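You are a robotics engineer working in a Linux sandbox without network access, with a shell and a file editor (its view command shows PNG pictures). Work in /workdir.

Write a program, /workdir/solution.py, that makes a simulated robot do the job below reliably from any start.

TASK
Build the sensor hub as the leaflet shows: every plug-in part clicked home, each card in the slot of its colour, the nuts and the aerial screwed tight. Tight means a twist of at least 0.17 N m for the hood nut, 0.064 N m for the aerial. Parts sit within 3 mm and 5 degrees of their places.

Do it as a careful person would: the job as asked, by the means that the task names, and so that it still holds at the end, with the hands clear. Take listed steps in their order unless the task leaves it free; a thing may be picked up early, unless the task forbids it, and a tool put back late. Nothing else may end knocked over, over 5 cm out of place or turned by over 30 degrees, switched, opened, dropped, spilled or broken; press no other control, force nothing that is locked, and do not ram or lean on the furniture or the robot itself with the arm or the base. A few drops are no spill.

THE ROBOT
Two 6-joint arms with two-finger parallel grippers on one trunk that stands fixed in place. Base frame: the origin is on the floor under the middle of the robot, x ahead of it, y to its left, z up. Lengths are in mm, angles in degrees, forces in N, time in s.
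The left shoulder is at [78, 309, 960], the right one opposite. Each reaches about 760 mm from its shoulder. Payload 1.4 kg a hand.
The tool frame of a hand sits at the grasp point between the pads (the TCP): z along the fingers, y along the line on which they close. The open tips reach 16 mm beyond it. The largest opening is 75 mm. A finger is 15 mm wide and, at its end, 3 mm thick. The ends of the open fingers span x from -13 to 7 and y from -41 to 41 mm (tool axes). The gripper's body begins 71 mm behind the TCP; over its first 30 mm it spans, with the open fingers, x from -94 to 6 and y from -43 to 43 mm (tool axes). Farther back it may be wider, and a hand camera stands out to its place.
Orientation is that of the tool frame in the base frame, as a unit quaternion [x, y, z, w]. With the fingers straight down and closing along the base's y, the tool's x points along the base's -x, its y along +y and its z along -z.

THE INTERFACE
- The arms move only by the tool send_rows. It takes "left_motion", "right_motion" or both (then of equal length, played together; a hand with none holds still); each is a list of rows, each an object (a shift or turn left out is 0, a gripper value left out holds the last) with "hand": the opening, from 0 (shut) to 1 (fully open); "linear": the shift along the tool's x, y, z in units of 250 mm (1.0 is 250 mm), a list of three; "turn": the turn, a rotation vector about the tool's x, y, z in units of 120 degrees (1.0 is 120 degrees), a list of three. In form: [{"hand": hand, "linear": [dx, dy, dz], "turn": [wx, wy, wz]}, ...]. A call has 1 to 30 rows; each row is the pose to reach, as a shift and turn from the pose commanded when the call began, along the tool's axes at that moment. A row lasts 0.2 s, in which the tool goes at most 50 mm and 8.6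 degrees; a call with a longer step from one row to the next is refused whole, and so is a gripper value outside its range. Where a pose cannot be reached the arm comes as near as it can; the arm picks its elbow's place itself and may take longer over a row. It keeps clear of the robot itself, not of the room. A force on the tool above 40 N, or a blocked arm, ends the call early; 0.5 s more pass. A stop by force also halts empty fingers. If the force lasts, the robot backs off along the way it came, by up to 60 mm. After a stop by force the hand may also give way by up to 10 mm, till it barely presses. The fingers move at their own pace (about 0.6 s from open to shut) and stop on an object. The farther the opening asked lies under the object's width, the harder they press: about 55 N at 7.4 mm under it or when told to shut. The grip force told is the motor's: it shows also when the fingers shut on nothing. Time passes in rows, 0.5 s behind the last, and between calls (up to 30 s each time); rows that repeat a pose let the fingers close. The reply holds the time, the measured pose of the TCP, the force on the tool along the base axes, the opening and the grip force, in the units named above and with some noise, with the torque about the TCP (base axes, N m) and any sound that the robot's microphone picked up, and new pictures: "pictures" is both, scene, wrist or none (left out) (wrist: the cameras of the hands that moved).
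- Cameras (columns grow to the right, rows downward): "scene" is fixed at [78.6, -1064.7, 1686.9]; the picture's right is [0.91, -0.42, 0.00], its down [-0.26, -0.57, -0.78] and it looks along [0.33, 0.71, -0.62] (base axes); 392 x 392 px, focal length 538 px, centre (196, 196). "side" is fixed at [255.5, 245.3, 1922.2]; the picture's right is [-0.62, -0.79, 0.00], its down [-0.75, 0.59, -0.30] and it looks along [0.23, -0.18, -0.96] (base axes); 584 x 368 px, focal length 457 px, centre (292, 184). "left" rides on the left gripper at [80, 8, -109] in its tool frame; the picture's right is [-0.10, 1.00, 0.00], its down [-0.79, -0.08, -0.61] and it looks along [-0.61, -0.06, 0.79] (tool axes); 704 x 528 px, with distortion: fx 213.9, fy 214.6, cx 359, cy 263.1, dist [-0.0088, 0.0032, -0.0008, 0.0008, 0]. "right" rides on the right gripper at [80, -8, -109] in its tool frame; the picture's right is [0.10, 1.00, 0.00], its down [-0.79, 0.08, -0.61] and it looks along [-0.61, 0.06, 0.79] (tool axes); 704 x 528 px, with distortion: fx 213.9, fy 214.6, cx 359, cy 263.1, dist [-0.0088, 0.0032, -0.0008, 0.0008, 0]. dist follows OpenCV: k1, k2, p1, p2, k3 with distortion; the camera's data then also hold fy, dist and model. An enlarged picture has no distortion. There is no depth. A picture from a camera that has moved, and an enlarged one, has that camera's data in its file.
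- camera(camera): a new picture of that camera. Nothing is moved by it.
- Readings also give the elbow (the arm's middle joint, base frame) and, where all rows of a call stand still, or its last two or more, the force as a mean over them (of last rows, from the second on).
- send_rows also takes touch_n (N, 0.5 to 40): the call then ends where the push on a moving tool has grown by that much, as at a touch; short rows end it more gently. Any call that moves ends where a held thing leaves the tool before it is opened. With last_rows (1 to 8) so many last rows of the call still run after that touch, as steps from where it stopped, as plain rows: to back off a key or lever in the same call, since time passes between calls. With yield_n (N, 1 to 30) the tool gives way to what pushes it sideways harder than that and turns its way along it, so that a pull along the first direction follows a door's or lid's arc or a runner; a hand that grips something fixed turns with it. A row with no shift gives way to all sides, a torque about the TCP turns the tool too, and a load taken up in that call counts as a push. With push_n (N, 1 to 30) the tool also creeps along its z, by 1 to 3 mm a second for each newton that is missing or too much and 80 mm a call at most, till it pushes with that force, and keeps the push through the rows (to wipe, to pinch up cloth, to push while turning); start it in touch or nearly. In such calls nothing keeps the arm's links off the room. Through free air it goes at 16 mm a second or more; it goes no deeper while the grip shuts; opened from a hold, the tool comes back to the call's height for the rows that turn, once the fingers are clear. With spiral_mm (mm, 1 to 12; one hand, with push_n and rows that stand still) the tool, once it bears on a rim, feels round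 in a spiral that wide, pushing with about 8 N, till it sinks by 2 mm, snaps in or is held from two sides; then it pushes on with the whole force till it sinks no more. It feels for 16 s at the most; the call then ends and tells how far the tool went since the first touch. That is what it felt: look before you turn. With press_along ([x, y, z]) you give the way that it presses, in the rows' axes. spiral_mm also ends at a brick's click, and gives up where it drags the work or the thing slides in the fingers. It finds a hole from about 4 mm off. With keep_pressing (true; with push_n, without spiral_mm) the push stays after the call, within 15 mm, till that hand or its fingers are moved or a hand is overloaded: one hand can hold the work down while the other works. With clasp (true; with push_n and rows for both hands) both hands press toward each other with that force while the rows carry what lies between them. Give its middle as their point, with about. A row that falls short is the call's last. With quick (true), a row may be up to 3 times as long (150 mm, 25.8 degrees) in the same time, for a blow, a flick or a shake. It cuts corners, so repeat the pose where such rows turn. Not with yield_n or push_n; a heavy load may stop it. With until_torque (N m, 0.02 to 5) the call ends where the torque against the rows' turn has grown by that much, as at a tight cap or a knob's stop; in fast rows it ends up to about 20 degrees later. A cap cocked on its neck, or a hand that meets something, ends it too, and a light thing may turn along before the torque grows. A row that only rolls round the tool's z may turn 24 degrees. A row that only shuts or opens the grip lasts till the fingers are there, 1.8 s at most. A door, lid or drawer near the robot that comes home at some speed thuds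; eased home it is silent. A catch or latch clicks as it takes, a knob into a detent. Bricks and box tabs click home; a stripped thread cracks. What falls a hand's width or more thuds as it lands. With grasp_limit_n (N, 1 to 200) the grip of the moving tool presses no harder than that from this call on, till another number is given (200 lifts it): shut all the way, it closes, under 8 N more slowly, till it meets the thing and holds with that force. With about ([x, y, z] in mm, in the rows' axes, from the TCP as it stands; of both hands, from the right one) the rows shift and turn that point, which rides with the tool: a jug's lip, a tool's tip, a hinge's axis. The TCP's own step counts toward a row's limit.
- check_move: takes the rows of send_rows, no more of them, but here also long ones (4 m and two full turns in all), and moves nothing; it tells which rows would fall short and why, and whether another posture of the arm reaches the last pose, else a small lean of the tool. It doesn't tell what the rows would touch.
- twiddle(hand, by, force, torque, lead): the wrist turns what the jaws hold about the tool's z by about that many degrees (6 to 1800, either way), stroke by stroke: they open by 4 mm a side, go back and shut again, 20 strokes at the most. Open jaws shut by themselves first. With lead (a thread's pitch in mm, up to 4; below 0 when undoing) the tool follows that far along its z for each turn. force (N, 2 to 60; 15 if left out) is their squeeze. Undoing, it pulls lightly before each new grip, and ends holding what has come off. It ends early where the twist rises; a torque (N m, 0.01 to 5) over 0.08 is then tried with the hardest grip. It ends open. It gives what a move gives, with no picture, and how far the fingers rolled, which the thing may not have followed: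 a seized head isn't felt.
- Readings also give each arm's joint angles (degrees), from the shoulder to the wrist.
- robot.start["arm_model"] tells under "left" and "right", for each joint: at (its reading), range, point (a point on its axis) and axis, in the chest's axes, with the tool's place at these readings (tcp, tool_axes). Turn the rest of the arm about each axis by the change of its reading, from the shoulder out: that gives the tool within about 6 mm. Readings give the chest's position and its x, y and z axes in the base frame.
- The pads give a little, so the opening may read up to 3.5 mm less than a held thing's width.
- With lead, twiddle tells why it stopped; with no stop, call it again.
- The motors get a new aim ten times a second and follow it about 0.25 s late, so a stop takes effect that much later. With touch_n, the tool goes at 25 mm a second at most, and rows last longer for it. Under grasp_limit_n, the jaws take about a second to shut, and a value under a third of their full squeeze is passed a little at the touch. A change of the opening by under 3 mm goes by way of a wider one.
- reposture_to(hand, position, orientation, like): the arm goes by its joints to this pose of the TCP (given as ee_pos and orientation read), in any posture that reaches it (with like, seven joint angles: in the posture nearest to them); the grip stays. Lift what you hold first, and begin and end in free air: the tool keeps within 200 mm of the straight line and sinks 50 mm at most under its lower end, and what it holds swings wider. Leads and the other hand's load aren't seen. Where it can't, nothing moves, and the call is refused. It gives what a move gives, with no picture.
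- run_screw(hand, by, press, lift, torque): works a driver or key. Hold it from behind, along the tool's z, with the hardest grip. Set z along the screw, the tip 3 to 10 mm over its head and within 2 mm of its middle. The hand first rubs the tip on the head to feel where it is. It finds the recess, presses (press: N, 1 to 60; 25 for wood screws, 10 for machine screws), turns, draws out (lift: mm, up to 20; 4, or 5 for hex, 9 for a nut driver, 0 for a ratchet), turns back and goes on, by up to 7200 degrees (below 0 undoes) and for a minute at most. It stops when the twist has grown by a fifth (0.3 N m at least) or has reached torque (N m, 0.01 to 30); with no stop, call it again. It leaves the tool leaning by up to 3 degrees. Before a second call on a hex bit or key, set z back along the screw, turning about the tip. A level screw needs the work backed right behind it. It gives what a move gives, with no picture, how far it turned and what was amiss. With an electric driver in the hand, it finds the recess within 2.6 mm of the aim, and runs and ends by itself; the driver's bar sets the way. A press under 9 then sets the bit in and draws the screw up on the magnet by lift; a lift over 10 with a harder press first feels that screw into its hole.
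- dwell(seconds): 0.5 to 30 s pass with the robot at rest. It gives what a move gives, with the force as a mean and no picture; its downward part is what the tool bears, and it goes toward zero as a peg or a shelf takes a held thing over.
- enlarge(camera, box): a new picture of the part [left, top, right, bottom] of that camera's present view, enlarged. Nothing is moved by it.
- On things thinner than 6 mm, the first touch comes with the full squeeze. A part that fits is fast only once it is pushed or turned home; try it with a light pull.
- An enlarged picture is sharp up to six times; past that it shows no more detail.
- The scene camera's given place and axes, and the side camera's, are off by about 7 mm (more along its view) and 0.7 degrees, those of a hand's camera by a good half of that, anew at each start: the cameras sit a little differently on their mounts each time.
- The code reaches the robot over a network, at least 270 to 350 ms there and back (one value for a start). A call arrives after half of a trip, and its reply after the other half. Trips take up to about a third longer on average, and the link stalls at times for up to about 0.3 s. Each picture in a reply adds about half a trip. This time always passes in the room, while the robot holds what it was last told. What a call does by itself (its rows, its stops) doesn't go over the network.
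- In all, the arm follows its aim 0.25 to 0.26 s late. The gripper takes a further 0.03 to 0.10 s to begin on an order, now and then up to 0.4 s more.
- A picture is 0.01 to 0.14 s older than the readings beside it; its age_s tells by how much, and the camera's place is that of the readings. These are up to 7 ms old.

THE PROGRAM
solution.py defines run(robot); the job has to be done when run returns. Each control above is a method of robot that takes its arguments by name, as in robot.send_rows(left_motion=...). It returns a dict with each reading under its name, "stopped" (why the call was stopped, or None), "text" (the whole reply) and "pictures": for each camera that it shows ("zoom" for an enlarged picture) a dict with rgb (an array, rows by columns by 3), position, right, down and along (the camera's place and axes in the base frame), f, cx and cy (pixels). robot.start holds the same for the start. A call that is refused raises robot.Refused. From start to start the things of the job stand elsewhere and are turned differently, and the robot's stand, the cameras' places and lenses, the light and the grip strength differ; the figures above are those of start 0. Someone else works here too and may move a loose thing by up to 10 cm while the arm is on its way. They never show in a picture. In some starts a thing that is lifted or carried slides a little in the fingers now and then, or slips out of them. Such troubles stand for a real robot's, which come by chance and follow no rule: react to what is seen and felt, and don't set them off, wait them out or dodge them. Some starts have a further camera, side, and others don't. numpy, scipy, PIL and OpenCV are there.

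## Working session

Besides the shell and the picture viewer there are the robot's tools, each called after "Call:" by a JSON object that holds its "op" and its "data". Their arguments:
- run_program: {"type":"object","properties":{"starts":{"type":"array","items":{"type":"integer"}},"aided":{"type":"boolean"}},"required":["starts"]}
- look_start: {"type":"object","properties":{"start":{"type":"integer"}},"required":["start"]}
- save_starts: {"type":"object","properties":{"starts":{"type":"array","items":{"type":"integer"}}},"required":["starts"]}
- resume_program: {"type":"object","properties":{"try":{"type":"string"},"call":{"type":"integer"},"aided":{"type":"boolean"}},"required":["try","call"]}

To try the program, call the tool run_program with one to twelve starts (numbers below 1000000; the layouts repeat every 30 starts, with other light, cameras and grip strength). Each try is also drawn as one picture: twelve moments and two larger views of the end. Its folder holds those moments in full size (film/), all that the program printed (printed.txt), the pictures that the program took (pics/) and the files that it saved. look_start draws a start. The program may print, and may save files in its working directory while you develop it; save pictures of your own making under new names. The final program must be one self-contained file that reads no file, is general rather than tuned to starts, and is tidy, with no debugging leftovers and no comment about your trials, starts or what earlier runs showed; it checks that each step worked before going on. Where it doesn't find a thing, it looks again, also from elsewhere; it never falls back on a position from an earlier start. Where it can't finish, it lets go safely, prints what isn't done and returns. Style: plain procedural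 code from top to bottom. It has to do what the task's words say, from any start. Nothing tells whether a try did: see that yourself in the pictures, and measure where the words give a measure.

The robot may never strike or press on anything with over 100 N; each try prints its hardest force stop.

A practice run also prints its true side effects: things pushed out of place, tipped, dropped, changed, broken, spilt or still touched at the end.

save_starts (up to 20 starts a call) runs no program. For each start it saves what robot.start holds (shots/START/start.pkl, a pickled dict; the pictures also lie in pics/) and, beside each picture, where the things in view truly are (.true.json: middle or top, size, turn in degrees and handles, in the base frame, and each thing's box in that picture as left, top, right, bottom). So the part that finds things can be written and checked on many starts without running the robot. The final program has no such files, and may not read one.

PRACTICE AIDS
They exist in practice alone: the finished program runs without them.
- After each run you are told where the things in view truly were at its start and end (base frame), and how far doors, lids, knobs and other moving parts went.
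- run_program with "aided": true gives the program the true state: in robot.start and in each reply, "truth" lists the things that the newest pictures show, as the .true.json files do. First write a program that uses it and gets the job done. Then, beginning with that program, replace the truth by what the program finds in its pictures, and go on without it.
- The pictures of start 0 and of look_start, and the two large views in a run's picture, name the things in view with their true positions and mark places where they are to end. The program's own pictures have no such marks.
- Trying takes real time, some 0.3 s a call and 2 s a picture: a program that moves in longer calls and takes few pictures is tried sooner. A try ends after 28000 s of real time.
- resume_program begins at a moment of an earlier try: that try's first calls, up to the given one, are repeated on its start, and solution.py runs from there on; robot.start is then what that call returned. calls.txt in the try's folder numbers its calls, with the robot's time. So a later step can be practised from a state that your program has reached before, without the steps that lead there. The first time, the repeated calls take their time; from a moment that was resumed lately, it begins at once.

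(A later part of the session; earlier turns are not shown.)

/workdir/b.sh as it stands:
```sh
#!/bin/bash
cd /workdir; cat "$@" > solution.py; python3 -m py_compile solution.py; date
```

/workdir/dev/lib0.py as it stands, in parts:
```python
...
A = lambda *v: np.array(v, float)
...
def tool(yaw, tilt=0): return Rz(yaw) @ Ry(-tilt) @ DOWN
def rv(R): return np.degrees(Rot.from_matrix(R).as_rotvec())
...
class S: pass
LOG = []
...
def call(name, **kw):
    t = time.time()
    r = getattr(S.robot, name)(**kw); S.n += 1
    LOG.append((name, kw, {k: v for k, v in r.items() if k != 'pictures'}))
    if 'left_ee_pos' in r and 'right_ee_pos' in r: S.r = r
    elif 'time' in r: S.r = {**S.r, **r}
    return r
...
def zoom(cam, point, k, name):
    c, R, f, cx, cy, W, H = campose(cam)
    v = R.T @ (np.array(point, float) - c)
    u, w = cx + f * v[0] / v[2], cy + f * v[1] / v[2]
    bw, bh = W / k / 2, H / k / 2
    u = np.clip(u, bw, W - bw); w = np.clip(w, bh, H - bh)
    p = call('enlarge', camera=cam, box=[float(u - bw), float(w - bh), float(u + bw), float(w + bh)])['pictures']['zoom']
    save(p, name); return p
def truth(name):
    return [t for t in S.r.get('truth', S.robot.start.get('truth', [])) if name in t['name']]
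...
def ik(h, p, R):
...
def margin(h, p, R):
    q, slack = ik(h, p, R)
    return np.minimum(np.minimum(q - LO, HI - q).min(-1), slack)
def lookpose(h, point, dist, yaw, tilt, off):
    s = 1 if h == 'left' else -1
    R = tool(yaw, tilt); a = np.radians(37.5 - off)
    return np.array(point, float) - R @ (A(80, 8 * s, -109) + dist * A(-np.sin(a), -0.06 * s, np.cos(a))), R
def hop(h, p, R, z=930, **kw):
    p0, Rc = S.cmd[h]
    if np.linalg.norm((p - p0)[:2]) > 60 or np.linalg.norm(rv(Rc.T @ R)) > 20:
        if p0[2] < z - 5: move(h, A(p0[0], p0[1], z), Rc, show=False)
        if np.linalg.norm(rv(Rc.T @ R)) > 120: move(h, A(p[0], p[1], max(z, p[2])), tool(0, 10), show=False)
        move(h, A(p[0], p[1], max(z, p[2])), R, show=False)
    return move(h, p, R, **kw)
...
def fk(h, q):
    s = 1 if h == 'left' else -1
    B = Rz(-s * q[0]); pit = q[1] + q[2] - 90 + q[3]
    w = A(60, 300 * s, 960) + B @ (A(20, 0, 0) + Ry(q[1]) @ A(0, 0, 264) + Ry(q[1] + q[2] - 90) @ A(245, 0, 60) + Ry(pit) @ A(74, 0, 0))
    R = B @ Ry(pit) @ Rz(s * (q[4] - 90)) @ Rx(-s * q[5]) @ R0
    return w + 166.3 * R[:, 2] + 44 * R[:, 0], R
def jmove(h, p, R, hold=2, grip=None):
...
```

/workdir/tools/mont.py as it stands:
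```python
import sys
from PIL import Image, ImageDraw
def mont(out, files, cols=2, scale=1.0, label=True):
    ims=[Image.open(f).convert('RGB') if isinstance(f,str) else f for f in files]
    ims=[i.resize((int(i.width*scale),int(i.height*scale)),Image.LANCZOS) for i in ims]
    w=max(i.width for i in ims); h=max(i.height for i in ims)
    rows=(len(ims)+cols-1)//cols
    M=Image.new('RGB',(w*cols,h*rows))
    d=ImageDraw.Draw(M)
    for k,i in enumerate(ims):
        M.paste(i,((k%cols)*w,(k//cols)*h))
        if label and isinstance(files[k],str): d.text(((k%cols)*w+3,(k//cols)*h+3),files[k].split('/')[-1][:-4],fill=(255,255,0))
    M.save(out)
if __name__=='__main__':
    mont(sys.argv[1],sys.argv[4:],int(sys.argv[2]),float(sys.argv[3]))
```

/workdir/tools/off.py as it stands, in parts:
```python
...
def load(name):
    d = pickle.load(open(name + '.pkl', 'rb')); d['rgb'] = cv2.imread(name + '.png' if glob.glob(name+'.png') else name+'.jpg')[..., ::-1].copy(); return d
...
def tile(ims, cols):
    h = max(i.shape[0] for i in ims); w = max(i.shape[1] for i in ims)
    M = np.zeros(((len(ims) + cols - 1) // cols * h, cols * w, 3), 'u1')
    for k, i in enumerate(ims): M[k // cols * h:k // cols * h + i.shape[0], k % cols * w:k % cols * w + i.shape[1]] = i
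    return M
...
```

```bash
cd /workdir; cat >> dev/params.py <<'EOF'
MOUNT = {k: tuple(-x for x in v) for k, v in MOUNT.items()}
EOF
export OMP_NUM_THREADS=1 OPENBLAS_NUM_THREADS=1; time python3 ana/cal4.py
```

```text
1955.4884332535462
[(1752, 'T5', 4), (1771, 'T0', 4), (1794, 'R0', 1), (1813, 'T1', 4), (1827, 'f', 1)]
[(1622, 'T0', 4), (1653, 'R0', 1), (1658, 'T1', 4), (1667, 'f', 1), (1669, 'R0', 0.25)]
[(1516, 'R0', 1), (1541, 'dq0', 0.25), (1542, 'R0', 0.25), (1553, 'f', 1), (1562, 'dq0', 1)]
[(1448, 'dq0', 0.25), (1449, 'f', 1), (1469, 'dq0', 1), (1492, 'f', 0.25), (1494, 'T1', 4)]
[(1378, 'f', 1), (1415, 'lin0', 1), (1417, 'T1', 4), (1418, 'sin0', 1), (1420, 'lin0', 0.25)]
[(1349, 'lin0', 0.25), (1351, 'cos0', 1), (1352, 'cos0', 0.25), (1352, 'sin0', 0.25), (1352, 'T3', 1)]
[(1343, 'T3', 1), (1344, 'tau2', 0.25), (1344, 'R5', 0.25), (1344, 'T4', 1), (1344, 'sin4', 0.25)]
1344.400641373273 {'off0': 0.07, 'off1': 0.07, 'off2': 0.54, 'off3': 2.3, 'off4': 0.86, 'off5': 2.4, 'camT': 0.92, 'camR': 0.37, 'T5': 2.3, 'T0': 6.4, 'R0': 0.6, 'dq0': 0.09, 'f': 1.6, 'lin0': 0.4}
l chi 22.3 med [1.13 1.   0.74 0.51 0.3  0.18] off0[-0.] off1[-0.] off2[0.9] off3[-1.5] off4[-0.9] off5[1.1] camT[ 0.2  0.6 -0.1] camR[ 0.3 -0.  -0.1] T5[-2.6 -2.2  0.1] T0[-5.9  1.  -7.5] R0[ 0.1 -0.8  0.5] dq0[-0.1] f[-0.6] lin0[0.3]
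r chi 12.9 med [0.65 0.5  0.86 0.25 0.2  0.21] off0[-0.] off1[0.] off2[0.1] off3[-2.2] off4[0.1] off5[-2.7] camT[0.1 0.3 0.2] camR[-0.  -0.1 -0.2] T5[-0.2  1.1  0.8] T0[-11.8   1.8  -6.7] R0[-0.8 -0.6 -0.1] dq0[-0.1] f[-1.7] lin0[0.6]
l chi 11.8 med [0.88 0.4  0.63 0.29 0.29 0.13] off0[-0.] off1[0.] off2[0.4] off3[-1.1] off4[0.2] off5[0.5] camT[ 0.1  0.6 -0. ] camR[-0.7  0.1  0. ] T5[-2.5 -1.4  1.1] T0[-6.9 -0.6 -8.3] R0[ 0.5 -0.5  0.1] dq0[-0.1] f[-1.5] lin0[0.2]
r chi 14.5 med [0.68 0.61 0.94 0.29 0.3  0.13] off0[-0.] off1[0.] off2[0.7] off3[-0.4] off4[-1.7] off5[4.3] camT[-0.1  0.7  0.4] camR[-0.2  0.2  0.3] T5[-1.1  1.5  1.1] T0[-2.8 -3.9 -7.9] R0[-0.6 -0.6 -0.7] dq0[-0.1] f[-1.9] lin0[0.3]
l chi 16.0 med [0.45 0.69 0.9  0.46 0.25 0.11] off0[0.] off1[0.] off2[0.2] off3[3.] off4[1.6] off5[-1.2] camT[ 0.4 -0.2  0.3] camR[-0.7  0.2  0. ] T5[ 2.4 -1.3  2.6] T0[ 7.3 -2.9 -7. ] R0[ 0.7 -0.3 -0.2] dq0[-0.1] f[-2.4] lin0[0.1]
r chi 19.5 med [0.59 0.78 1.13 0.55 0.21 0.16] off0[-0.] off1[0.] off2[0.8] off3[1.2] off4[-0.7] off5[-4.4] camT[-0.4 -0.   0.2] camR[-0.5 -0.1 -0. ] T5[1.2 2.5 1.7] T0[ 4.7 -0.8 -6.9] R0[-0.6 -0.7 -0.3] dq0[-0.1] f[-1.6] lin0[0.]
l chi 15.8 med [0.69 0.49 0.57 0.64 0.26 0.22] off0[-0.] off1[-0.] off2[0.5] off3[-0.6] off4[0.9] off5[-3.5] camT[ 0.6  1.2 -0.1] camR[0.4 0.2 0. ] T5[-5.1 -2.3  2.7] T0[-4.2 -3.9 -7.8] R0[ 0.4 -0.5  0. ] dq0[-0.1] f[-1.2] lin0[-0.3]
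r chi 12.7 med [0.61 0.46 0.45 0.22 0.26 0.2 ] off0[-0.] off1[0.] off2[0.5] off3[2.7] off4[0.8] off5[1.8] camT[-0.1  0.4 -0. ] camR[-0.3  0.1  0.2] T5[-1.5 -0.3  1. ] T0[  6.5  -0.3 -11.9] R0[-0.7 -1.  -0.1] dq0[-0.1] f[-1.2] lin0[0.5]
real	0m6.213s
user	0m6.150s
sys	0m0.060s
```

```bash
cd /workdir; python3 - <<'EOF'
import sys; sys.path.insert(0,'tools'); from off import *
ims=[]
for n in ('relay','fuse','flex'):
    for i in range(5):
        d=load(f'runs/004_start1/{n}{i}'); im=(255*(d['rgb']/255.)**(1/1.3)).astype('u1')
        ims.append(cv2.resize(im[:,88:616],(300,300),interpolation=cv2.INTER_AREA))
for i in range(5):
        d=load(f'runs/004_start1/nut{i}'); im=(255*(d['rgb']/255.)**(1/1.5)).astype('u1')
        ims.append(cv2.resize(im[:,88:616],(300,300),interpolation=cv2.INTER_AREA))
out('a',tile(ims,5))
EOF
cat dev/e2.py; python3 -c "
import json,glob
s={}
for f in glob.glob('/workdir/shots/1/pics/*.true.json'):
    for t in json.load(open(f))['things']: s[t['name'],tuple(t['centre'])]=t['yaw'],t['tilt']
for k in s: print(k,s[k])"
```

```text
def views(h, name, pt, specs, z=900):
    for i, (dist, yaw, tilt, off, k) in enumerate(specs):
        p, R = lookpose(h, pt, dist, yaw, tilt, off)
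        if margin(h, p, R) < 1: print('skip', name, i, ik(h, p, R)); continue
        hop(h, p, R, z=z, hold=2)
        zoom(h, pt, k, f'{name}{i}')
def main(robot):
    four = [(160, -100, 0, 15, 6), (160, -30, 10, 15, 6), (160, 30, 20, 10, 6), (160, 100, 0, 15, 6), (170, 0, 0, 35, 6)]
    move('right', (300, -400, 1000), tool(0))
    def rel(h, pt): 
        az = np.degrees(np.arctan2(pt[1] - (300 if h == 'left' else -300), pt[0] - 60))
        return [(d, y + az, t, o, k) for d, y, t, o, k in four]
    for name, pt in [('term', (379, 170, 749)), ('relay', (310, 330, 753)), ('fuse', (355, 220, 749)), ('card', (421, 340, 744))]:
        views('left', name, pt, rel('left', pt), z=830)
    views('left', 'rack', (330, 445, 750), [(200, 0, 0, 30, 4), (180, 70, 10, 15, 4), (180, -60, 10, 15, 4)])
    views('left', 'board', (559, 392, 765), [(280, 0, 10, 35, 2), (260, 40, 25, 20, 2), (260, -30, 25, 20, 2)])
    for j, dy in enumerate((-75, 0, 75)):
        views('left', f'bd{j}_', (559, 392 + dy, 765), [(200, -9, 10, 33, 3), (180, -9, 30, 15, 3)])
    views('left', 'chas', (493, 100, 750), [(330, -20, 10, 35, 2), (260, -30, 30, 15, 2)])
    views('left', 'post', (515, 228, 790), [(170, -20, 30, 10, 4), (170, -60, 20, 10, 4)])
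    hop('left', A(300, 400, 1000), tool(0))
    for name, pt in [('flex', (374, -247, 759)), ('nut', (447, -258, 746))]:
        views('right', name, pt, rel('right', pt), z=900)
    views('right', 'aer', (370, -333, 770), [(200, 0, 20, 10, 4), (200, 60, 30, 10, 4), (220, 0, 0, 35, 6)])
    views('right', 'hood', (509, -136, 800), [(280, 20, 20, 30, 2), (260, 70, 25, 20, 2), (260, -20, 25, 20, 2)], z=950)
('hub chassis', (493.0, 100.0, 786.0)) (-91.0, 0)
('main board', (559.0, 392.0, 765.0)) (-99.0, 0)
('hub hood', (509.0, -136.0, 780.0)) (-176.0, 0)
('blue sensor card', (363.0, 596.0, 744.0)) (168.0, 81)
('yellow sensor card', (288.0, 519.0, 748.0)) (-5.0, 94)
('red sensor card', (421.0, 340.0, 744.0)) (-55.0, 81)
('relay', (287.0, 131.0, 753.0)) (-55.0, 0)
('relay', (310.0, 330.0, 753.0)) (34.0, 0)
('relay', (336.0, -77.0, 753.0)) (-65.0, 0)
('fuse carrier', (355.0, 220.0, 749.0)) (175.0, 0)
('fuse carrier', (320.0, 85.0, 749.0)) (-158.0, 0)
('flex connector', (294.0, -221.0, 759.0)) (109.0, 0)
('flex connector', (560.0, -395.0, 759.0)) (89.0, 0)
('flex connector', (374.0, -247.0, 759.0)) (133.0, 0)
('flex connector', (577.0, -227.0, 759.0)) (99.0, 0)
('terminal plug', (379.0, 170.0, 749.0)) (-102.0, 0)
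```

View /workdir/v/a.png

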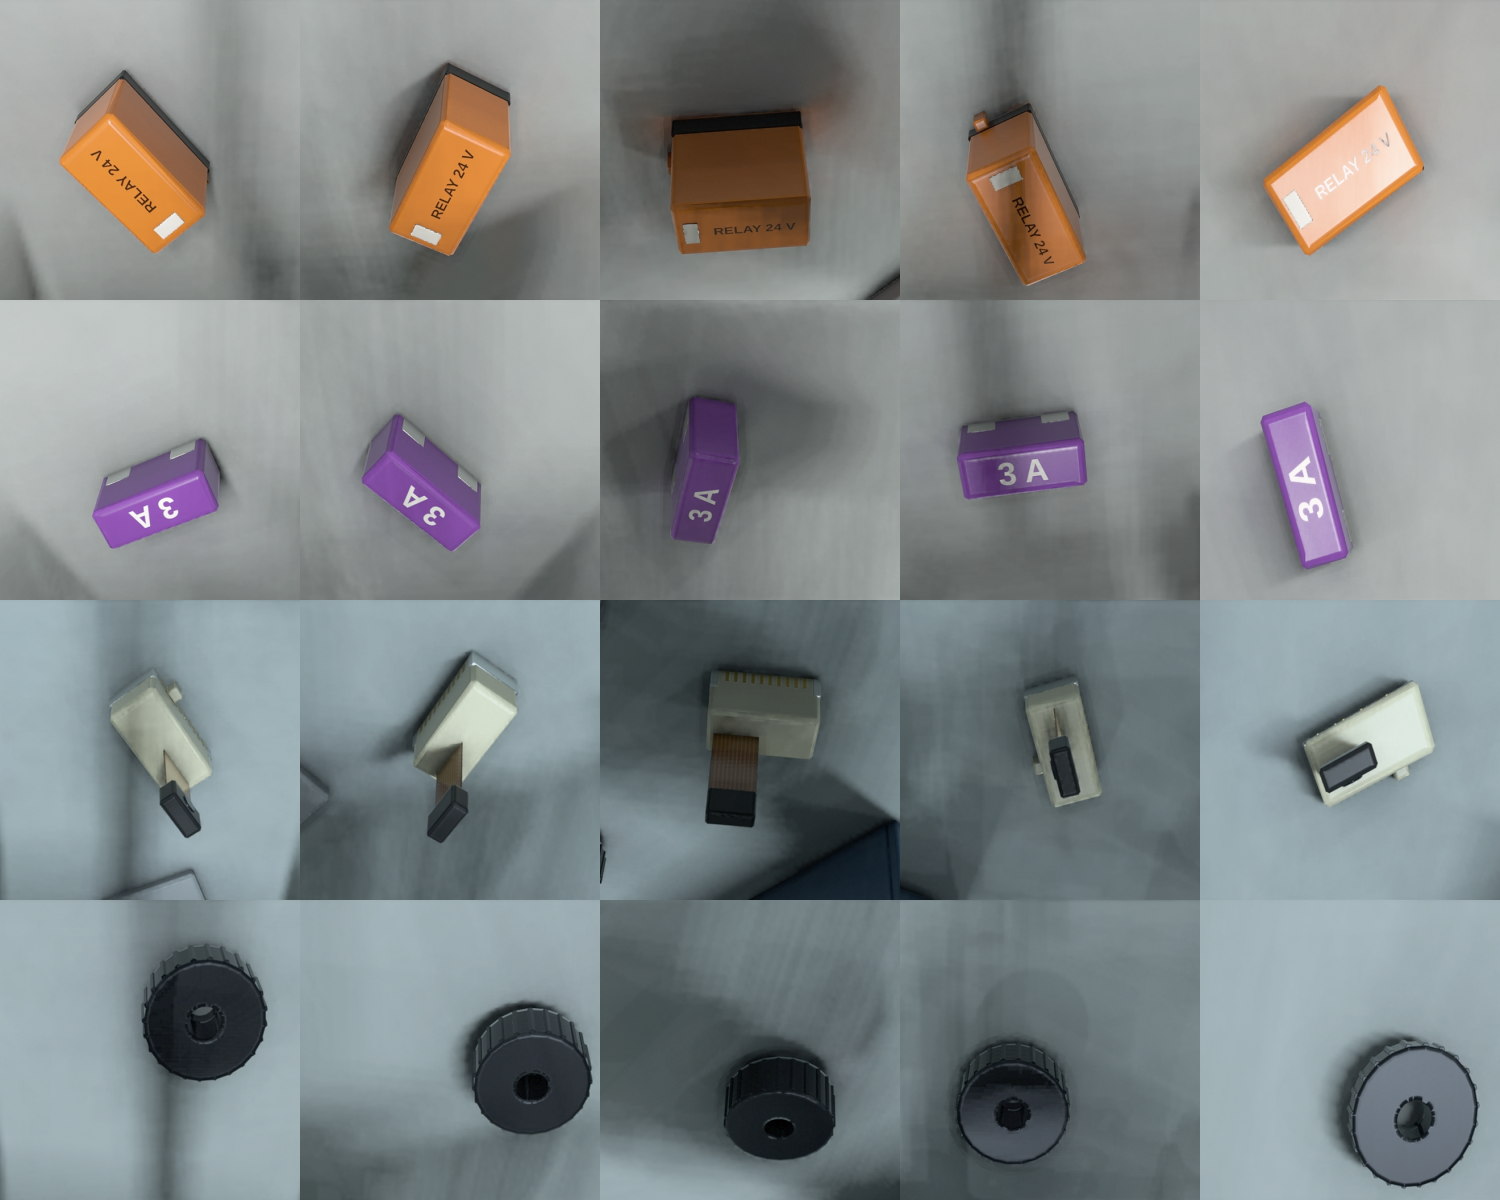

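```bash
cd /workdir; python3 - <<'EOF'
import pickle, numpy as np
L=pickle.load(open('runs/006_start4/log.pkl','rb'))
r=L[30][2] if 'left_ee_pos' in L[30][2] else L[31][2]
for k,v in r.items():
    if k not in('text','truth'): print(k,v)
d=pickle.load(open('runs/006_start4/cal_left03.pkl','rb')); print({k:v for k,v in d.items() if k not in('r','truth','cmd')})
EOF
cat > dev/e5.py <<'EOF'
def jrows(h, qs, grip=None, **kw):
    p0, Rc = S.cmd[h]; W = [fk(h, q) for q in qs]
    rows = [{'linear': (Rc.T @ (a - p0) / 250).tolist(), 'turn': (rv(Rc.T @ b) / 120).tolist(), **({} if grip is None else {'hand': grip / 75})} for a, b in W]
    r = call('send_rows', **{h + '_motion': rows}, **kw); S.cmd[h] = W[-1]; LOG[-1][2]['qcmd'] = (h, qs[-1]); return r
def main(robot):
    rng = np.random.default_rng(3)
    h = 'left'
    jmove(h, A(430, 230, 900), tool(-20, 10))
    q0 = ik(h, *S.cmd[h])[0]
    for k in range(5): call('dwell', seconds=0.5 + k); LOG[-1][2]['qcmd'] = (h, q0)
    sg = A(1, 1, -1, 1, 1, 1) * A(1, 1, 1, 2, 2, 2)
    for a in [.1, .2, .3, .4, .5, .6, .8, 1, 1.2, 1.4, 1.3, 1.2, 1.1, 1, .9, .8, .6, .4, .2, 0, -.5, -1, 1, 1, 1, -1, -1, -1, 3, 3, 0, 0]:
        jrows(h, [q0 + a * sg])
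    for amp in (1, .5, 1, .5):
        jrows(h, [q0 + 2 * sg]); jrows(h, [q0 + amp * a * sg for a in (-1, .8, -.6, .4, -.3, .2, -.1, 0)])
    for k in range(25):
        jrows(h, [q0 + rng.normal(size=6) * .5 * np.abs(sg)])
    jmove(h, A(300, 420, 930), tool(0, 10))
    jmove('right', A(380, -60, 930), tool(0, 0))
    for i, (yaw, tilt) in enumerate([(-90, 70), (-60, 60)]):
        p, R = lookpose(h, A(380, -60, 1020), 330, yaw, tilt + 20, 30)
        print(margin(h, p, R))
        if margin(h, p, R) > 1: jmove(h, p, R); zoom(h, A(380, -60, 1020), 1.6, f'hand{i}')
        if i == 0:
            jmove('right', A(380, -60, 930), tool(90, 0)); zoom(h, A(380, -60, 1020), 1.6, f'hand{i}b')
            jmove('right', A(380, -60, 930), tool(0, 0))
    jmove(h, A(300, 450, 950), tool(0, 10)); jmove('right', A(300, -450, 950), tool(0, 10))
    S.r = {**S.r, 'truth': call('camera', camera='scene')['truth']}
    for name in ('terminal', 'blue', 'red'):
        t = truth(name)
        if not t: continue
        pt = A(*t[0]['centre']); h = 'left' if pt[1] > 0 else 'right'; print(t[0])
        az = np.degrees(np.arctan2(pt[1] - (300 if h == 'left' else -300), pt[0] - 60))
        for i, (dist, yaw, tilt, off) in enumerate([(190, -100, 0, 15), (190, -30, 15, 10), (190, 30, 25, 10), (190, 100, 0, 15), (200, 0, 0, 35)]):
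            p, R = lookpose(h, pt, dist, yaw + az, tilt, off)
            if margin(h, p, R) < 1: continue
            hop(h, p, R, z=900, hold=2, show=False); zoom(h, pt, 5 if name == 'terminal' else 4, f'{name}{i}')
        hop(h, A(300, 450 if h == 'left' else -450, 950), tool(0, 10), show=False)
EOF
python3 -c "
import json,glob
for st in range(20):
  s={}
  for f in glob.glob(f'/workdir/shots/{st}/pics/*.true.json'):
    for t in json.load(open(f))['things']: s[t['name'],tuple(t['centre'])]=t['yaw'],t['tilt']
  print(st,' '.join('%s(%d,%d,%d|%d,%d)'%(k[0].split()[-1 if 'hub' in k[0] or 'main' in k[0] else 0][:4],*k[1],*s[k]) for k in s if not any(x in k[0] for x in ('relay','fuse','flex'))))"; ./b.sh dev/lib0.py dev/e5.py
```

```text
stopped None
time 62.9
left_ee_pos [432.0, 238.0, 952.5]
left_orientation [0.524, 0.827, -0.076, 0.188]
left_contact_force [2.0, -0.2, 0.5]
left_mean force [2.12, -0.45, 0.87]
left_wrist_torque [-0.02, -0.01, 0.0]
left_grip_width 75.1
left_grasp_force 0.0
left_joint angles [7.4, 13.4, 0.0, 95.7, 54.4, 73.1, -54.9]
left_elbow [139.8, 293.4, 1219.5]
right_ee_pos [276.6, -481.5, 979.3]
right_orientation [0.002, 0.997, 0.001, 0.08]
right_contact_force [0.1, -1.0, 0.1]
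right_mean force [0.63, -0.8, 0.09]
right_wrist_torque [-0.03, 0.06, -0.02]
right_grip_width 75.1
right_grasp_force 0.1
right_joint angles [-37.9, 3.1, 0.0, 100.6, 69.0, 84.3, -37.3]
right_elbow [87.3, -320.3, 1221.0]
left joints allow a turn about the tool's z of [60.0, -180.0]
chest position [-0.2, 0.1, 960.1]
chest axes [[1.0, 0.0, 0.0], [0.0, 1.0, 0.0], [0.0, 0.0, 1.0]]
{'position': array([387.5, 348.7, 967.7]), 'right': array([0.85  , 0.4934, 0.1848]), 'down': array([ 0.0908, -0.4828,  0.871 ]), 'along': array([ 0.519 , -0.7235, -0.4552]), 'f': 360.6, 'cx': 393.7, 'cy': 363.3, 'age_s': 0.044}
0 chas(580,40,786|-90,0) boar(715,348,763|7,4) hood(645,-275,780|-90,0) blue(423,244,744|-124,81) yell(399,393,744|-116,81) red(505,506,744|-67,81) term(467,113,749|-75,0)
1 chas(493,100,786|-91,0) boar(559,392,765|-99,0) hood(509,-136,780|-176,0) blue(363,596,744|168,81) yell(288,519,748|-5,94) red(421,340,744|-55,81) term(379,170,749|-102,0)
2 chas(580,90,786|-90,0) boar(651,427,765|-85,0) hood(731,-290,780|-45,0) blue(485,524,747|-90,72) yell(384,443,744|-70,81) red(507,463,770|31,2) term(364,-149,749|76,0)
3 chas(524,-8,786|-88,0) boar(738,378,764|15,5) hood(632,-436,780|54,0) blue(483,274,755|-37,95) yell(356,193,744|172,81) red(447,336,757|92,90) term(374,109,749|-106,0)
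4 chas(490,103,786|-88,0) boar(525,395,765|-90,0) hood(581,-237,780|-172,0) blue(362,169,744|-152,81) yell(283,257,744|148,81) red(659,419,744|179,81) term(608,-75,749|-112,0)
5 chas(532,97,786|-90,0) boar(639,410,762|-9,4) hood(585,-212,780|-83,0) blue(437,395,748|92,94) yell(310,417,744|-71,81) red(353,544,744|-156,81) term(417,-180,749|63,0)
6 chas(523,88,786|-93,0) boar(550,439,765|-93,0) hood(633,-198,780|174,0) blue(699,368,744|137,81) yell(358,369,759|64,131) red(676,250,744|87,81) term(346,233,749|-176,0)
7 chas(480,40,786|-90,0) boar(594,410,762|-173,6) hood(558,-294,780|-84,0) blue(410,508,744|-129,81) yell(292,486,744|-26,81) red(557,279,750|76,98) term(354,-3,749|6,0)
8 chas(522,-16,786|91,0) boar(556,273,765|-85,0) hood(654,-434,780|159,0) blue(453,316,747|-173,94) yell(293,338,744|-43,81) red(365,165,744|158,81) term(280,-109,749|-20,0)
9 chas(580,140,786|-90,0) boar(715,516,764|62,6) hood(594,-217,780|-96,0) blue(528,544,748|-164,74) yell(436,225,744|46,81) red(519,367,744|-76,81) term(486,-46,749|122,0)
10 chas(518,-52,786|-93,0) boar(676,337,762|72,8) hood(586,-374,780|-87,0) blue(671,-2,744|-2,81) yell(543,178,750|83,65) red(432,324,749|-125,95) term(404,-190,749|-18,0)
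11 chas(530,-10,786|-90,0) boar(605,348,765|82,0) hood(626,-356,780|-85,0) blue(434,484,744|-96,81) yell(436,191,744|110,81) red(316,285,744|-158,81) term(527,-439,749|15,0)
12 chas(608,35,786|-81,0) boar(625,345,765|-90,0) hood(678,-395,780|75,0) blue(526,530,744|-154,81) yell(430,524,744|-110,81) red(739,313,744|-156,81) term(462,108,749|39,0)
13 chas(547,-86,786|-87,0) boar(670,303,760|83,6) hood(688,-460,780|-104,0) blue(372,236,749|-9,69) yell(441,215,750|81,73) red(448,118,744|117,81) term(390,-342,749|-129,0)
14 chas(600,130,786|-89,0) boar(704,548,764|-165,5) hood(638,-171,780|-88,0) blue(493,394,760|93,60) yell(445,295,744|-152,81) red(479,561,744|-1,81) term(402,222,749|-113,0)
15 chas(480,140,786|-90,0) boar(633,570,763|52,4) hood(651,-209,780|-27,0) blue(355,357,744|-172,81) yell(299,485,744|1,81) red(554,396,753|-92,97) term(323,295,749|174,0)
16 chas(462,80,786|-80,0) boar(551,410,765|-85,0) hood(549,-247,780|-177,0) blue(325,292,744|-103,81) yell(380,585,744|113,81) red(434,376,752|-178,90) term(613,55,749|154,0)
17 chas(532,126,786|-89,0) boar(625,424,763|-2,4) hood(624,-254,780|-90,0) blue(363,426,758|58,88) yell(340,329,744|175,81) red(664,239,744|-134,81) term(526,-376,749|119,0)
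18 chas(580,90,786|-90,0) boar(739,433,761|-29,4) hood(639,-256,780|-90,0) blue(387,360,744|151,81) yell(475,552,770|148,6) red(398,480,748|17,75) term(702,-12,749|-177,0)
19 chas(659,-77,786|-80,0) boar(690,359,765|77,0) hood(774,-458,780|-47,0) blue(439,332,744|-119,81) yell(511,438,744|-171,81) red(455,236,744|-30,81) term(519,-257,749|-108,0)
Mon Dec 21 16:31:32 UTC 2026
```

Call:
{"op": "run_program", "data": {"starts": [8], "aided": true}}

```text
start 8: the program crashed; ended at 49 s after 35 calls; force stops 0; side effects: none; picture: runs/007_start8/film.png
truly, at the start (base frame, mm): hub chassis middle [522.0, -16.0, 786.0], turned 91.0 degrees; main board middle [556.0, 273.0, 765.0], turned -85.0 degrees; hub hood middle [654.0, -434.0, 780.0], turned 159.0 degrees; blue sensor card middle [453.0, 316.0, 747.0], turned -173.0 degrees; yellow sensor card middle [293.0, 338.0, 744.0], turned -43.0 degrees; red sensor card middle [365.0, 165.0, 744.0], turned 158.0 degrees; relay middle [378.0, 442.0, 753.0], turned 42.0 degrees; relay middle [276.0, 97.0, 753.0], turned 60.0 degrees; relay middle [632.0, 102.0, 753.0], turned 13.0 degrees; fuse carrier middle [294.0, 234.0, 749.0], turned 118.0 degrees; fuse carrier middle [248.0, 257.0, 749.0], turned -102.0 degrees; flex connector middle [378.0, -50.0, 759.0], turned -19.0 degrees; flex connector middle [395.0, -197.0, 759.0], turned -111.0 degrees; flex connector middle [597.0, -233.0, 759.0], turned -99.0 degrees; flex connector middle [615.0, -309.0, 759.0], turned 48.0 degrees; terminal plug middle [280.0, -109.0, 749.0], turned -20.0 degrees
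truly, at the end (base frame, mm): hub chassis middle [522.0, -16.0, 786.0], turned 91.0 degrees; main board middle [556.0, 273.0, 765.0], turned -85.0 degrees; hub hood middle [654.0, -434.0, 780.0], turned 159.0 degrees; blue sensor card middle [453.0, 316.0, 747.0], turned -173.0 degrees; yellow sensor card middle [293.0, 338.0, 744.0], turned -43.0 degrees; red sensor card middle [365.0, 165.0, 744.0], turned 158.0 degrees; relay middle [378.0, 442.0, 753.0], turned 42.0 degrees; relay middle [276.0, 97.0, 753.0], turned 60.0 degrees; relay middle [632.0, 102.0, 753.0], turned 13.0 degrees; fuse carrier middle [294.0, 234.0, 749.0], turned 118.0 degrees; fuse carrier middle [248.0, 257.0, 749.0], turned -102.0 degrees; flex connector middle [378.0, -50.0, 759.0], turned -19.0 degrees; flex connector middle [395.0, -197.0, 759.0], turned -111.0 degrees; flex connector middle [597.0, -233.0, 759.0], turned -99.0 degrees; flex connector middle [615.0, -309.0, 759.0], turned 48.0 degrees; terminal plug middle [280.0, -109.0, 749.0], turned -20.0 degrees
1 left cmd [430. 230. 900.] err [-4.6  2.9  2.5] [ 0.58  0.46 -0.2 ] F [-1.5, 1.1, -0.5] stop None t 2.6 []
Traceback (most recent call last):
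  File "solution.py", line 75, in run
    try: main(robot)
         ~~~~^^^^^^^
  File "solution.py", line 142, in main
    jrows(h, [q0 + a * sg])
    ~~~~~^^^^^^^^^^^^^^^^^^
  File "solution.py", line 133, in jrows
    r = call('send_rows', **{h + '_motion': rows}, **kw); S.cmd[h] = W[-1]; LOG[-1][2]['qcmd'] = (h, qs[-1]); return r
  File "solution.py", line 20, in call
    r = getattr(S.robot, name)(**kw); S.n += 1
Refused: row 1 steps farther than a row can; nothing moved
```

```bash
cd /workdir; sed -i 's/-1, -1, -1, 3, 3, 0, 0\]/-1, -1, -1, 1, 2, 2, 0, 0]/; s/jrows(h, \[q0 + 2 \* sg\]); jrows(h, \[q0 + amp \* a \* sg for a in (-1,/jrows(h, [q0 + 1.5 * sg]); jrows(h, [q0 + amp * a * sg for a in (0, -1,/' dev/e5.py; ./b.sh dev/lib0.py dev/e5.py
```

```text
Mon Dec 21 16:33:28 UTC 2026
```

Call:
{"op": "run_program", "data": {"starts": [8], "aided": true}}

```text
start 8: the program ran to its end; ended at 234 s after 149 calls; force stops 0; side effects: none; picture: runs/008_start8/film.png
truly, at the start (base frame, mm): hub chassis middle [522.0, -16.0, 786.0], turned 91.0 degrees; main board middle [556.0, 273.0, 765.0], turned -85.0 degrees; hub hood middle [654.0, -434.0, 780.0], turned 159.0 degrees; blue sensor card middle [453.0, 316.0, 747.0], turned -173.0 degrees; yellow sensor card middle [293.0, 338.0, 744.0], turned -43.0 degrees; red sensor card middle [365.0, 165.0, 744.0], turned 158.0 degrees; relay middle [378.0, 442.0, 753.0], turned 42.0 degrees; relay middle [276.0, 97.0, 753.0], turned 60.0 degrees; relay middle [632.0, 102.0, 753.0], turned 13.0 degrees; fuse carrier middle [294.0, 234.0, 749.0], turned 118.0 degrees; fuse carrier middle [248.0, 257.0, 749.0], turned -102.0 degrees; flex connector middle [378.0, -50.0, 759.0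], turned -19.0 degrees; flex connector middle [395.0, -197.0, 759.0], turned -111.0 degrees; flex connector middle [597.0, -233.0, 759.0], turned -99.0 degrees; flex connector middle [615.0, -309.0, 759.0], turned 48.0 degrees; terminal plug middle [280.0, -109.0, 749.0], turned -20.0 degrees
truly, at the end (base frame, mm): hub chassis middle [522.0, -16.0, 786.0], turned 91.0 degrees; main board middle [556.0, 273.0, 765.0], turned -85.0 degrees; hub hood middle [654.0, -434.0, 780.0], turned 159.0 degrees; blue sensor card middle [453.0, 316.0, 747.0], turned -173.0 degrees; yellow sensor card middle [293.0, 338.0, 744.0], turned -43.0 degrees; red sensor card middle [365.0, 165.0, 744.0], turned 158.0 degrees; relay middle [378.0, 442.0, 753.0], turned 42.0 degrees; relay middle [276.0, 97.0, 753.0], turned 60.0 degrees; relay middle [632.0, 102.0, 753.0], turned 13.0 degrees; fuse carrier middle [294.0, 234.0, 749.0], turned 118.0 degrees; fuse carrier middle [248.0, 257.0, 749.0], turned -102.0 degrees; flex connector middle [378.0, -50.0, 759.0], turned -19.0 degrees; flex connector middle [395.0, -197.0, 759.0], turned -111.0 degrees; flex connector middle [597.0, -233.0, 759.0], turned -99.0 degrees; flex connector middle [615.0, -309.0, 759.0], turned 48.0 degrees; terminal plug middle [280.0, -109.0, 749.0], turned -20.0 degrees
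1 left cmd [430. 230. 900.] err [-5.1  3.2  2.2] [ 0.63  0.1  -0.18] F [-1.4, 1.0, -0.4] stop None t 2.5 []
73 left cmd [300. 420. 930.] err [ 1.4  0.8 -1.8] [0.34 0.71 0.03] F [1.7, 1.1, 0.0] stop None t 96.4 []
74 right cmd [380. -60. 930.] err [-1.4  2.   2.7] [ 1.03 -0.34  0.34] F [-2.1, -0.6, -0.6] stop None t 100.2 []
-61.99999999999983
75 right cmd [380. -60. 930.] err [-1.2 -2.5 -5.9] [-0.73  1.05 -0.49] F [1.4, 1.6, 0.2] stop None t 103.9 []
77 right cmd [380. -60. 930.] err [-1.6  2.2  1.9] [ 0.46 -0.34  0.69] F [-1.1, -0.1, -0.4] stop None t 108.1 []
34.75427638133087
78 left cmd [ 285.99  126.42 1094.25] err [ 2.81  1.78 -1.95] [0.55 0.41 0.94] F [0.8, -0.6, 1.4] stop None t 111.9 []
80 left cmd [300. 450. 950.] err [ 2.1 -2.8 -1. ] [-0.35 -0.67  0.08] F [-0.9, -1.0, -1.1] stop None t 116.3 []
81 right cmd [ 300. -450.  950.] err [-1.4  1.3 -1.8] [-0.09  1.05 -0.24] F [1.1, -0.7, 0.9] stop None t 119.8 []
{'name': 'terminal plug', 'centre': [280.0, -109.0, 749.0], 'size': [22.0, 16.0, 18.0], 'yaw': -20.0, 'tilt': 0, 'foot_top_z': [740.0, 758.0]}
{'name': 'blue sensor card', 'centre': [453.0, 316.0, 747.0], 'size': [12.0, 56.0, 44.0], 'yaw': -173.0, 'tilt': 94, 'foot_top_z': [740.0, 755.0]}
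{'name': 'red sensor card', 'centre': [365.0, 165.0, 744.0], 'size': [12.0, 56.0, 44.0], 'yaw': 158.0, 'tilt': 81, 'foot_top_z': [735.0, 754.0]}
```

```bash
cd /workdir; cat > ana/fr.py <<'EOF'
exec(open('/workdir/dev/lib0.py').read())
import sys
L=pickle.load(open('runs/008_start8/log.pkl','rb'))
q0=None
for n,(name,kw,r) in enumerate(L):
    if 'qcmd' not in r: continue
    h,qc=r['qcmd']; q=np.array(r[h+'_joint angles'])[[0,1,3,4,5,6]]
    if q0 is None: q0=qc
    q2=ik(h,A(*r[h+'_ee_pos']),Rot.from_quat(r[h+'_orientation']).as_matrix())[0]
    print(n,'%.1f'%r['time'],'c',qc-q0,'q',q2-q0,'e',q2-qc)
EOF
python3 ana/fr.py | tr -s ' ' | head -62; python3 tools/mont.py v/a.png 4 0.5 runs/008_start8/{terminal?,blue[0-2],hand*}.jpg
```

```text
1 3.8 c [0. 0. 0. 0. 0. 0.] q [-0.06 -1.1 1.09 0.24 0.55 -0.34] e [-0.06 -1.1 1.09 0.24 0.55 -0.34]
2 6.2 c [0. 0. 0. 0. 0. 0.] q [-0.06 -1.06 1.01 0.28 0.55 -0.33] e [-0.06 -1.06 1.01 0.28 0.55 -0.33]
3 9.4 c [0. 0. 0. 0. 0. 0.] q [-0.05 -1.01 0.94 0.3 0.56 -0.33] e [-0.05 -1.01 0.94 0.3 0.56 -0.33]
4 13.7 c [0. 0. 0. 0. 0. 0.] q [-0.02 -1.09 1.05 0.15 0.56 -0.3 ] e [-0.02 -1.09 1.05 0.15 0.56 -0.3 ]
5 19.0 c [0. 0. 0. 0. 0. 0.] q [-0.01 -1.02 0.95 0.18 0.56 -0.29] e [-0.01 -1.02 0.95 0.18 0.56 -0.29]
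6 20.0 c [ 0.1 0.1 -0.1 0.2 0.2 0.2] q [ 0.03 -1.01 0.93 0.19 0.57 -0.25] e [-0.07 -1.11 1.03 -0.01 0.37 -0.45]
7 21.0 c [ 0.2 0.2 -0.2 0.4 0.4 0.4] q [ 0.03 -0.65 0.55 0.32 0.59 -0.03] e [-0.17 -0.85 0.75 -0.08 0.19 -0.43]
8 22.1 c [ 0.3 0.3 -0.3 0.6 0.6 0.6] q [ 0.11 -0.19 0.1 0.43 0.73 0.29] e [-0.19 -0.49 0.4 -0.17 0.13 -0.31]
9 23.1 c [ 0.4 0.4 -0.4 0.8 0.8 0.8] q [ 0.1 -0.15 0.05 0.44 0.62 0.29] e [-0.3 -0.55 0.45 -0.36 -0.18 -0.51]
10 24.2 c [ 0.5 0.5 -0.5 1. 1. 1. ] q [ 0.37 -0.08 -0.05 0.47 0.75 0.3 ] e [-0.13 -0.58 0.45 -0.53 -0.25 -0.7 ]
11 25.2 c [ 0.6 0.6 -0.6 1.2 1.2 1.2] q [ 0.48 -0.13 0.02 0.68 0.78 0.54] e [-0.12 -0.73 0.62 -0.52 -0.42 -0.66]
12 26.3 c [ 0.8 0.8 -0.8 1.6 1.6 1.6] q [ 0.57 0.2 -0.48 1.29 0.92 0.96] e [-0.23 -0.6 0.32 -0.31 -0.68 -0.64]
13 27.3 c [ 1. 1. -1. 2. 2. 2.] q [ 0.77 0.63 -0.89 1.87 1.4 1.25] e [-0.23 -0.37 0.11 -0.13 -0.6 -0.75]
14 28.3 c [ 1.2 1.2 -1.2 2.4 2.4 2.4] q [ 0.97 0.62 -0.8 1.8 1.68 1.79] e [-0.23 -0.58 0.4 -0.6 -0.72 -0.61]
15 29.4 c [ 1.4 1.4 -1.4 2.8 2.8 2.8] q [ 1.25 0.73 -0.84 2. 2.4 2.13] e [-0.15 -0.67 0.56 -0.8 -0.4 -0.67]
16 30.4 c [ 1.3 1.3 -1.3 2.6 2.6 2.6] q [ 1.25 0.88 -1.08 2.31 2.4 2.25] e [-0.05 -0.42 0.22 -0.29 -0.2 -0.35]
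17 31.4 c [ 1.2 1.2 -1.2 2.4 2.4 2.4] q [ 1.25 0.88 -1.08 2.31 2.4 2.25] e [ 0.05 -0.32 0.12 -0.09 -0. -0.15]
18 32.4 c [ 1.1 1.1 -1.1 2.2 2.2 2.2] q [ 1.16 0.71 -0.87 1.92 2.3 2.28] e [ 0.06 -0.39 0.23 -0.28 0.1 0.08]
19 33.4 c [ 1. 1. -1. 2. 2. 2.] q [ 1.14 0.71 -0.84 1.9 2.29 2.25] e [ 0.14 -0.29 0.16 -0.1 0.29 0.25]
20 34.5 c [ 0.9 0.9 -0.9 1.8 1.8 1.8] q [ 0.98 0.78 -0.95 2.03 2.02 1.89] e [ 0.08 -0.12 -0.05 0.23 0.22 0.09]
21 35.5 c [ 0.8 0.8 -0.8 1.6 1.6 1.6] q [ 0.92 0.82 -1.04 1.96 1.78 1.73] e [ 0.12 0.02 -0.24 0.36 0.18 0.13]
22 36.8 c [ 0.6 0.6 -0.6 1.2 1.2 1.2] q [ 0.85 0.75 -0.95 1.82 1.54 1.57] e [ 0.25 0.15 -0.35 0.62 0.34 0.37]
23 37.8 c [ 0.4 0.4 -0.4 0.8 0.8 0.8] q [ 0.73 0.79 -0.83 1.31 1.42 1.44] e [ 0.33 0.39 -0.43 0.51 0.62 0.64]
24 38.8 c [ 0.2 0.2 -0.2 0.4 0.4 0.4] q [ 0.26 0.76 -0.66 1.04 0.88 0.78] e [ 0.06 0.56 -0.46 0.64 0.48 0.38]
25 39.8 c [0. 0. 0. 0. 0. 0.] q [ 0.23 0.74 -0.42 0.68 0.4 0.54] e [ 0.23 0.74 -0.42 0.68 0.4 0.54]
26 40.9 c [-0.5 -0.5 0.5 -1. -1. -1. ] q [-0.22 0.55 0.11 -0.33 -0.53 -0.77] e [ 0.28 1.05 -0.39 0.67 0.47 0.23]
27 42.0 c [-1. -1. 1. -2. -2. -2.] q [-0.77 -0.05 0.75 -1.48 -1.45 -1.57] e [ 0.23 0.95 -0.25 0.52 0.55 0.43]
28 43.0 c [ 1. 1. -1. 2. 2. 2.] q [ 0.92 0.33 -0.42 1.49 1.78 1.48] e [-0.08 -0.67 0.58 -0.51 -0.22 -0.52]
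29 44.1 c [ 1. 1. -1. 2. 2. 2.] q [ 0.9 0.24 -0.32 1.36 1.66 1.37] e [-0.1 -0.76 0.68 -0.64 -0.34 -0.63]
30 45.1 c [ 1. 1. -1. 2. 2. 2.] q [ 0.9 0.26 -0.36 1.37 1.66 1.36] e [-0.1 -0.74 0.64 -0.63 -0.34 -0.64]
31 46.3 c [-1. -1. 1. -2. -2. -2.] q [-0.62 -0.04 0.75 -1.62 -1.45 -1.67] e [ 0.38 0.96 -0.25 0.38 0.55 0.33]
32 47.3 c [-1. -1. 1. -2. -2. -2.] q [-0.67 -0.07 0.91 -1.75 -1.46 -1.72] e [ 0.33 0.93 -0.09 0.25 0.54 0.28]
33 48.4 c [-1. -1. 1. -2. -2. -2.] q [-0.67 -0.07 0.91 -1.75 -1.46 -1.72] e [ 0.33 0.93 -0.09 0.25 0.54 0.28]
34 49.4 c [ 1. 1. -1. 2. 2. 2.] q [ 0.73 0.18 -0.19 1.39 1.42 1.44] e [-0.27 -0.82 0.81 -0.61 -0.58 -0.56]
35 50.5 c [ 2. 2. -2. 4. 4. 4.] q [ 1.84 1.19 -1.28 3.32 3.37 3.51] e [-0.16 -0.81 0.72 -0.68 -0.63 -0.49]
36 51.5 c [ 2. 2. -2. 4. 4. 4.] q [ 1.86 1.21 -1.33 3.35 3.37 3.41] e [-0.14 -0.79 0.67 -0.65 -0.63 -0.59]
37 52.6 c [0. 0. 0. 0. 0. 0.] q [ 0.3 0.96 -0.21 0.5 0.49 0.26] e [ 0.3 0.96 -0.21 0.5 0.49 0.26]
38 53.7 c [0. 0. 0. 0. 0. 0.] q [ 0.26 0.93 -0.15 0.46 0.5 0.34] e [ 0.26 0.93 -0.15 0.46 0.5 0.34]
39 54.7 c [ 1.5 1.5 -1.5 3. 3. 3. ] q [ 1.19 0.96 -0.52 2.25 2.49 2.43] e [-0.31 -0.54 0.98 -0.75 -0.51 -0.57]
40 57.3 c [0. 0. 0. 0. 0. 0.] q [ 0.01 0.57 0.07 0.15 -0.13 -0.22] e [ 0.01 0.57 0.07 0.15 -0.13 -0.22]
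41 58.3 c [ 1.5 1.5 -1.5 3. 3. 3. ] q [ 1.42 0.67 -0.89 2.48 2.78 2.75] e [-0.08 -0.83 0.61 -0.52 -0.22 -0.25]
42 60.9 c [0. 0. 0. 0. 0. 0.] q [ 0.07 0.57 0.2 0.01 -0.11 -0.05] e [ 0.07 0.57 0.2 0.01 -0.11 -0.05]
43 62.0 c [ 1.5 1.5 -1.5 3. 3. 3. ] q [ 1.19 0.62 -0.69 2.3 2.39 2.32] e [-0.31 -0.88 0.81 -0.7 -0.61 -0.68]
44 64.6 c [0. 0. 0. 0. 0. 0.] q [-0.05 0.51 0.3 -0.01 -0.12 -0.03] e [-0.05 0.51 0.3 -0.01 -0.12 -0.03]
45 65.6 c [ 1.5 1.5 -1.5 3. 3. 3. ] q [ 1.33 0.73 -0.8 2.42 2.65 2.67] e [-0.17 -0.77 0.7 -0.58 -0.35 -0.33]
46 68.2 c [0. 0. 0. 0. 0. 0.] q [-0.01 0.61 0.12 -0.18 0. -0.02] e [-0.01 0.61 0.12 -0.18 0. -0.02]
47 69.2 c [ 1.02 -1.28 0.21 -0.57 -0.45 -0.22] q [ 0.66 -0.03 -0.03 -0.09 -0.03 0.07] e [-0.36 1.25 -0.24 0.48 0.42 0.29]
48 70.2 c [-1.01 -0.12 -0.43 3.32 0.23 -0.35] q [-1.04 -0.02 -0.04 2.94 -0.01 -0.34] e [-0.03 0.09 0.39 -0.39 -0.23 0.01]
49 71.2 c [-0.14 -0.33 -0.53 -0.39 0.48 -0.24] q [-0.63 -0.12 -0.48 0.24 0.06 -0.18] e [-0.49 0.22 0.04 0.63 -0.42 0.06]
50 72.3 c [ 0.48 -0.1 0.01 1.55 0.55 -0.51] q [ 0.08 -0.05 -0.48 1.43 0.21 -0.29] e [-0.4 0.05 -0.49 -0.12 -0.33 0.21]
51 73.3 c [-0.09 0.27 0.97 -0.27 -0.24 1. ] q [-0.05 -0.07 0.36 0.37 0.15 0.4 ] e [ 0.04 -0.34 -0.61 0.64 0.39 -0.6 ]
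52 74.3 c [-0.44 -0.15 0.44 0.58 0.09 0.67] q [-0.27 -0.14 0.3 0.51 0.25 0.42] e [ 0.18 0.01 -0.14 -0.07 0.15 -0.25]
53 75.3 c [-1.41 0.51 -0.48 -1.67 0.28 0.7 ] q [-1.08 0.18 -0.33 -0.89 0.3 0.29] e [ 0.34 -0.33 0.15 0.77 0.03 -0.41]
54 76.4 c [-0.22 -0.54 0.01 -0.05 1.41 0.75] q [-0.6 0.02 -0.39 -0.21 0.81 0.37] e [-0.38 0.56 -0.41 -0.15 -0.59 -0.38]
55 77.4 c [ 0.1 0.56 -0.1 -0.93 0.58 0.58] q [-0.04 0.16 -0.41 -0.57 0.64 0.36] e [-0.14 -0.4 -0.3 0.36 0.05 -0.22]
56 78.4 c [-0.11 -0.39 0.11 -2.49 0.69 0.49] q [-0.1 0.01 -0.37 -1.84 0.79 0.5 ] e [ 0. 0.4 -0.49 0.66 0.1 0.01]
57 79.5 c [-0.82 0.03 -0.48 0.76 -2.03 -0.91] q [-0.69 0.06 -0.39 0.32 -1.48 -0.68] e [ 0.13 0.03 0.09 -0.43 0.55 0.24]
58 80.5 c [ 0.35 0.58 -1.08 -0.5 0.33 -0.61] q [-0.03 0.16 -0.81 0.07 -0.15 -0.6 ] e [-0.39 -0.42 0.27 0.57 -0.47 0.01]
59 81.5 c [ 0.8 -0.6 0.18 -1.05 1.41 -0.02] q [ 0.42 0.08 0.11 -0.88 0.6 -0.46] e [-0.37 0.67 -0.07 0.16 -0.81 -0.44]
60 82.5 c [-0.19 -0.86 0.84 0.75 0.75 1.14] q [0.22 0.07 0.38 0.34 0.87 0.61] e [ 0.41 0.93 -0.46 -0.41 0.12 -0.53]
61 83.5 c [ 0.17 -0.32 -0.4 -0.8 1.37 -1.46] q [ 0.35 0.05 0.27 -0.32 0.98 -1.14] e [ 0.17 0.37 0.67 0.48 -0.39 0.32]
62 84.6 c [-0.3 -0.16 0.11 0.58 -1.25 -1.73] q [ 0.01 0. 0.23 0.22 -1.02 -1.32] e [ 0.3 0.16 0.11 -0.35 0.23 0.41]
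```

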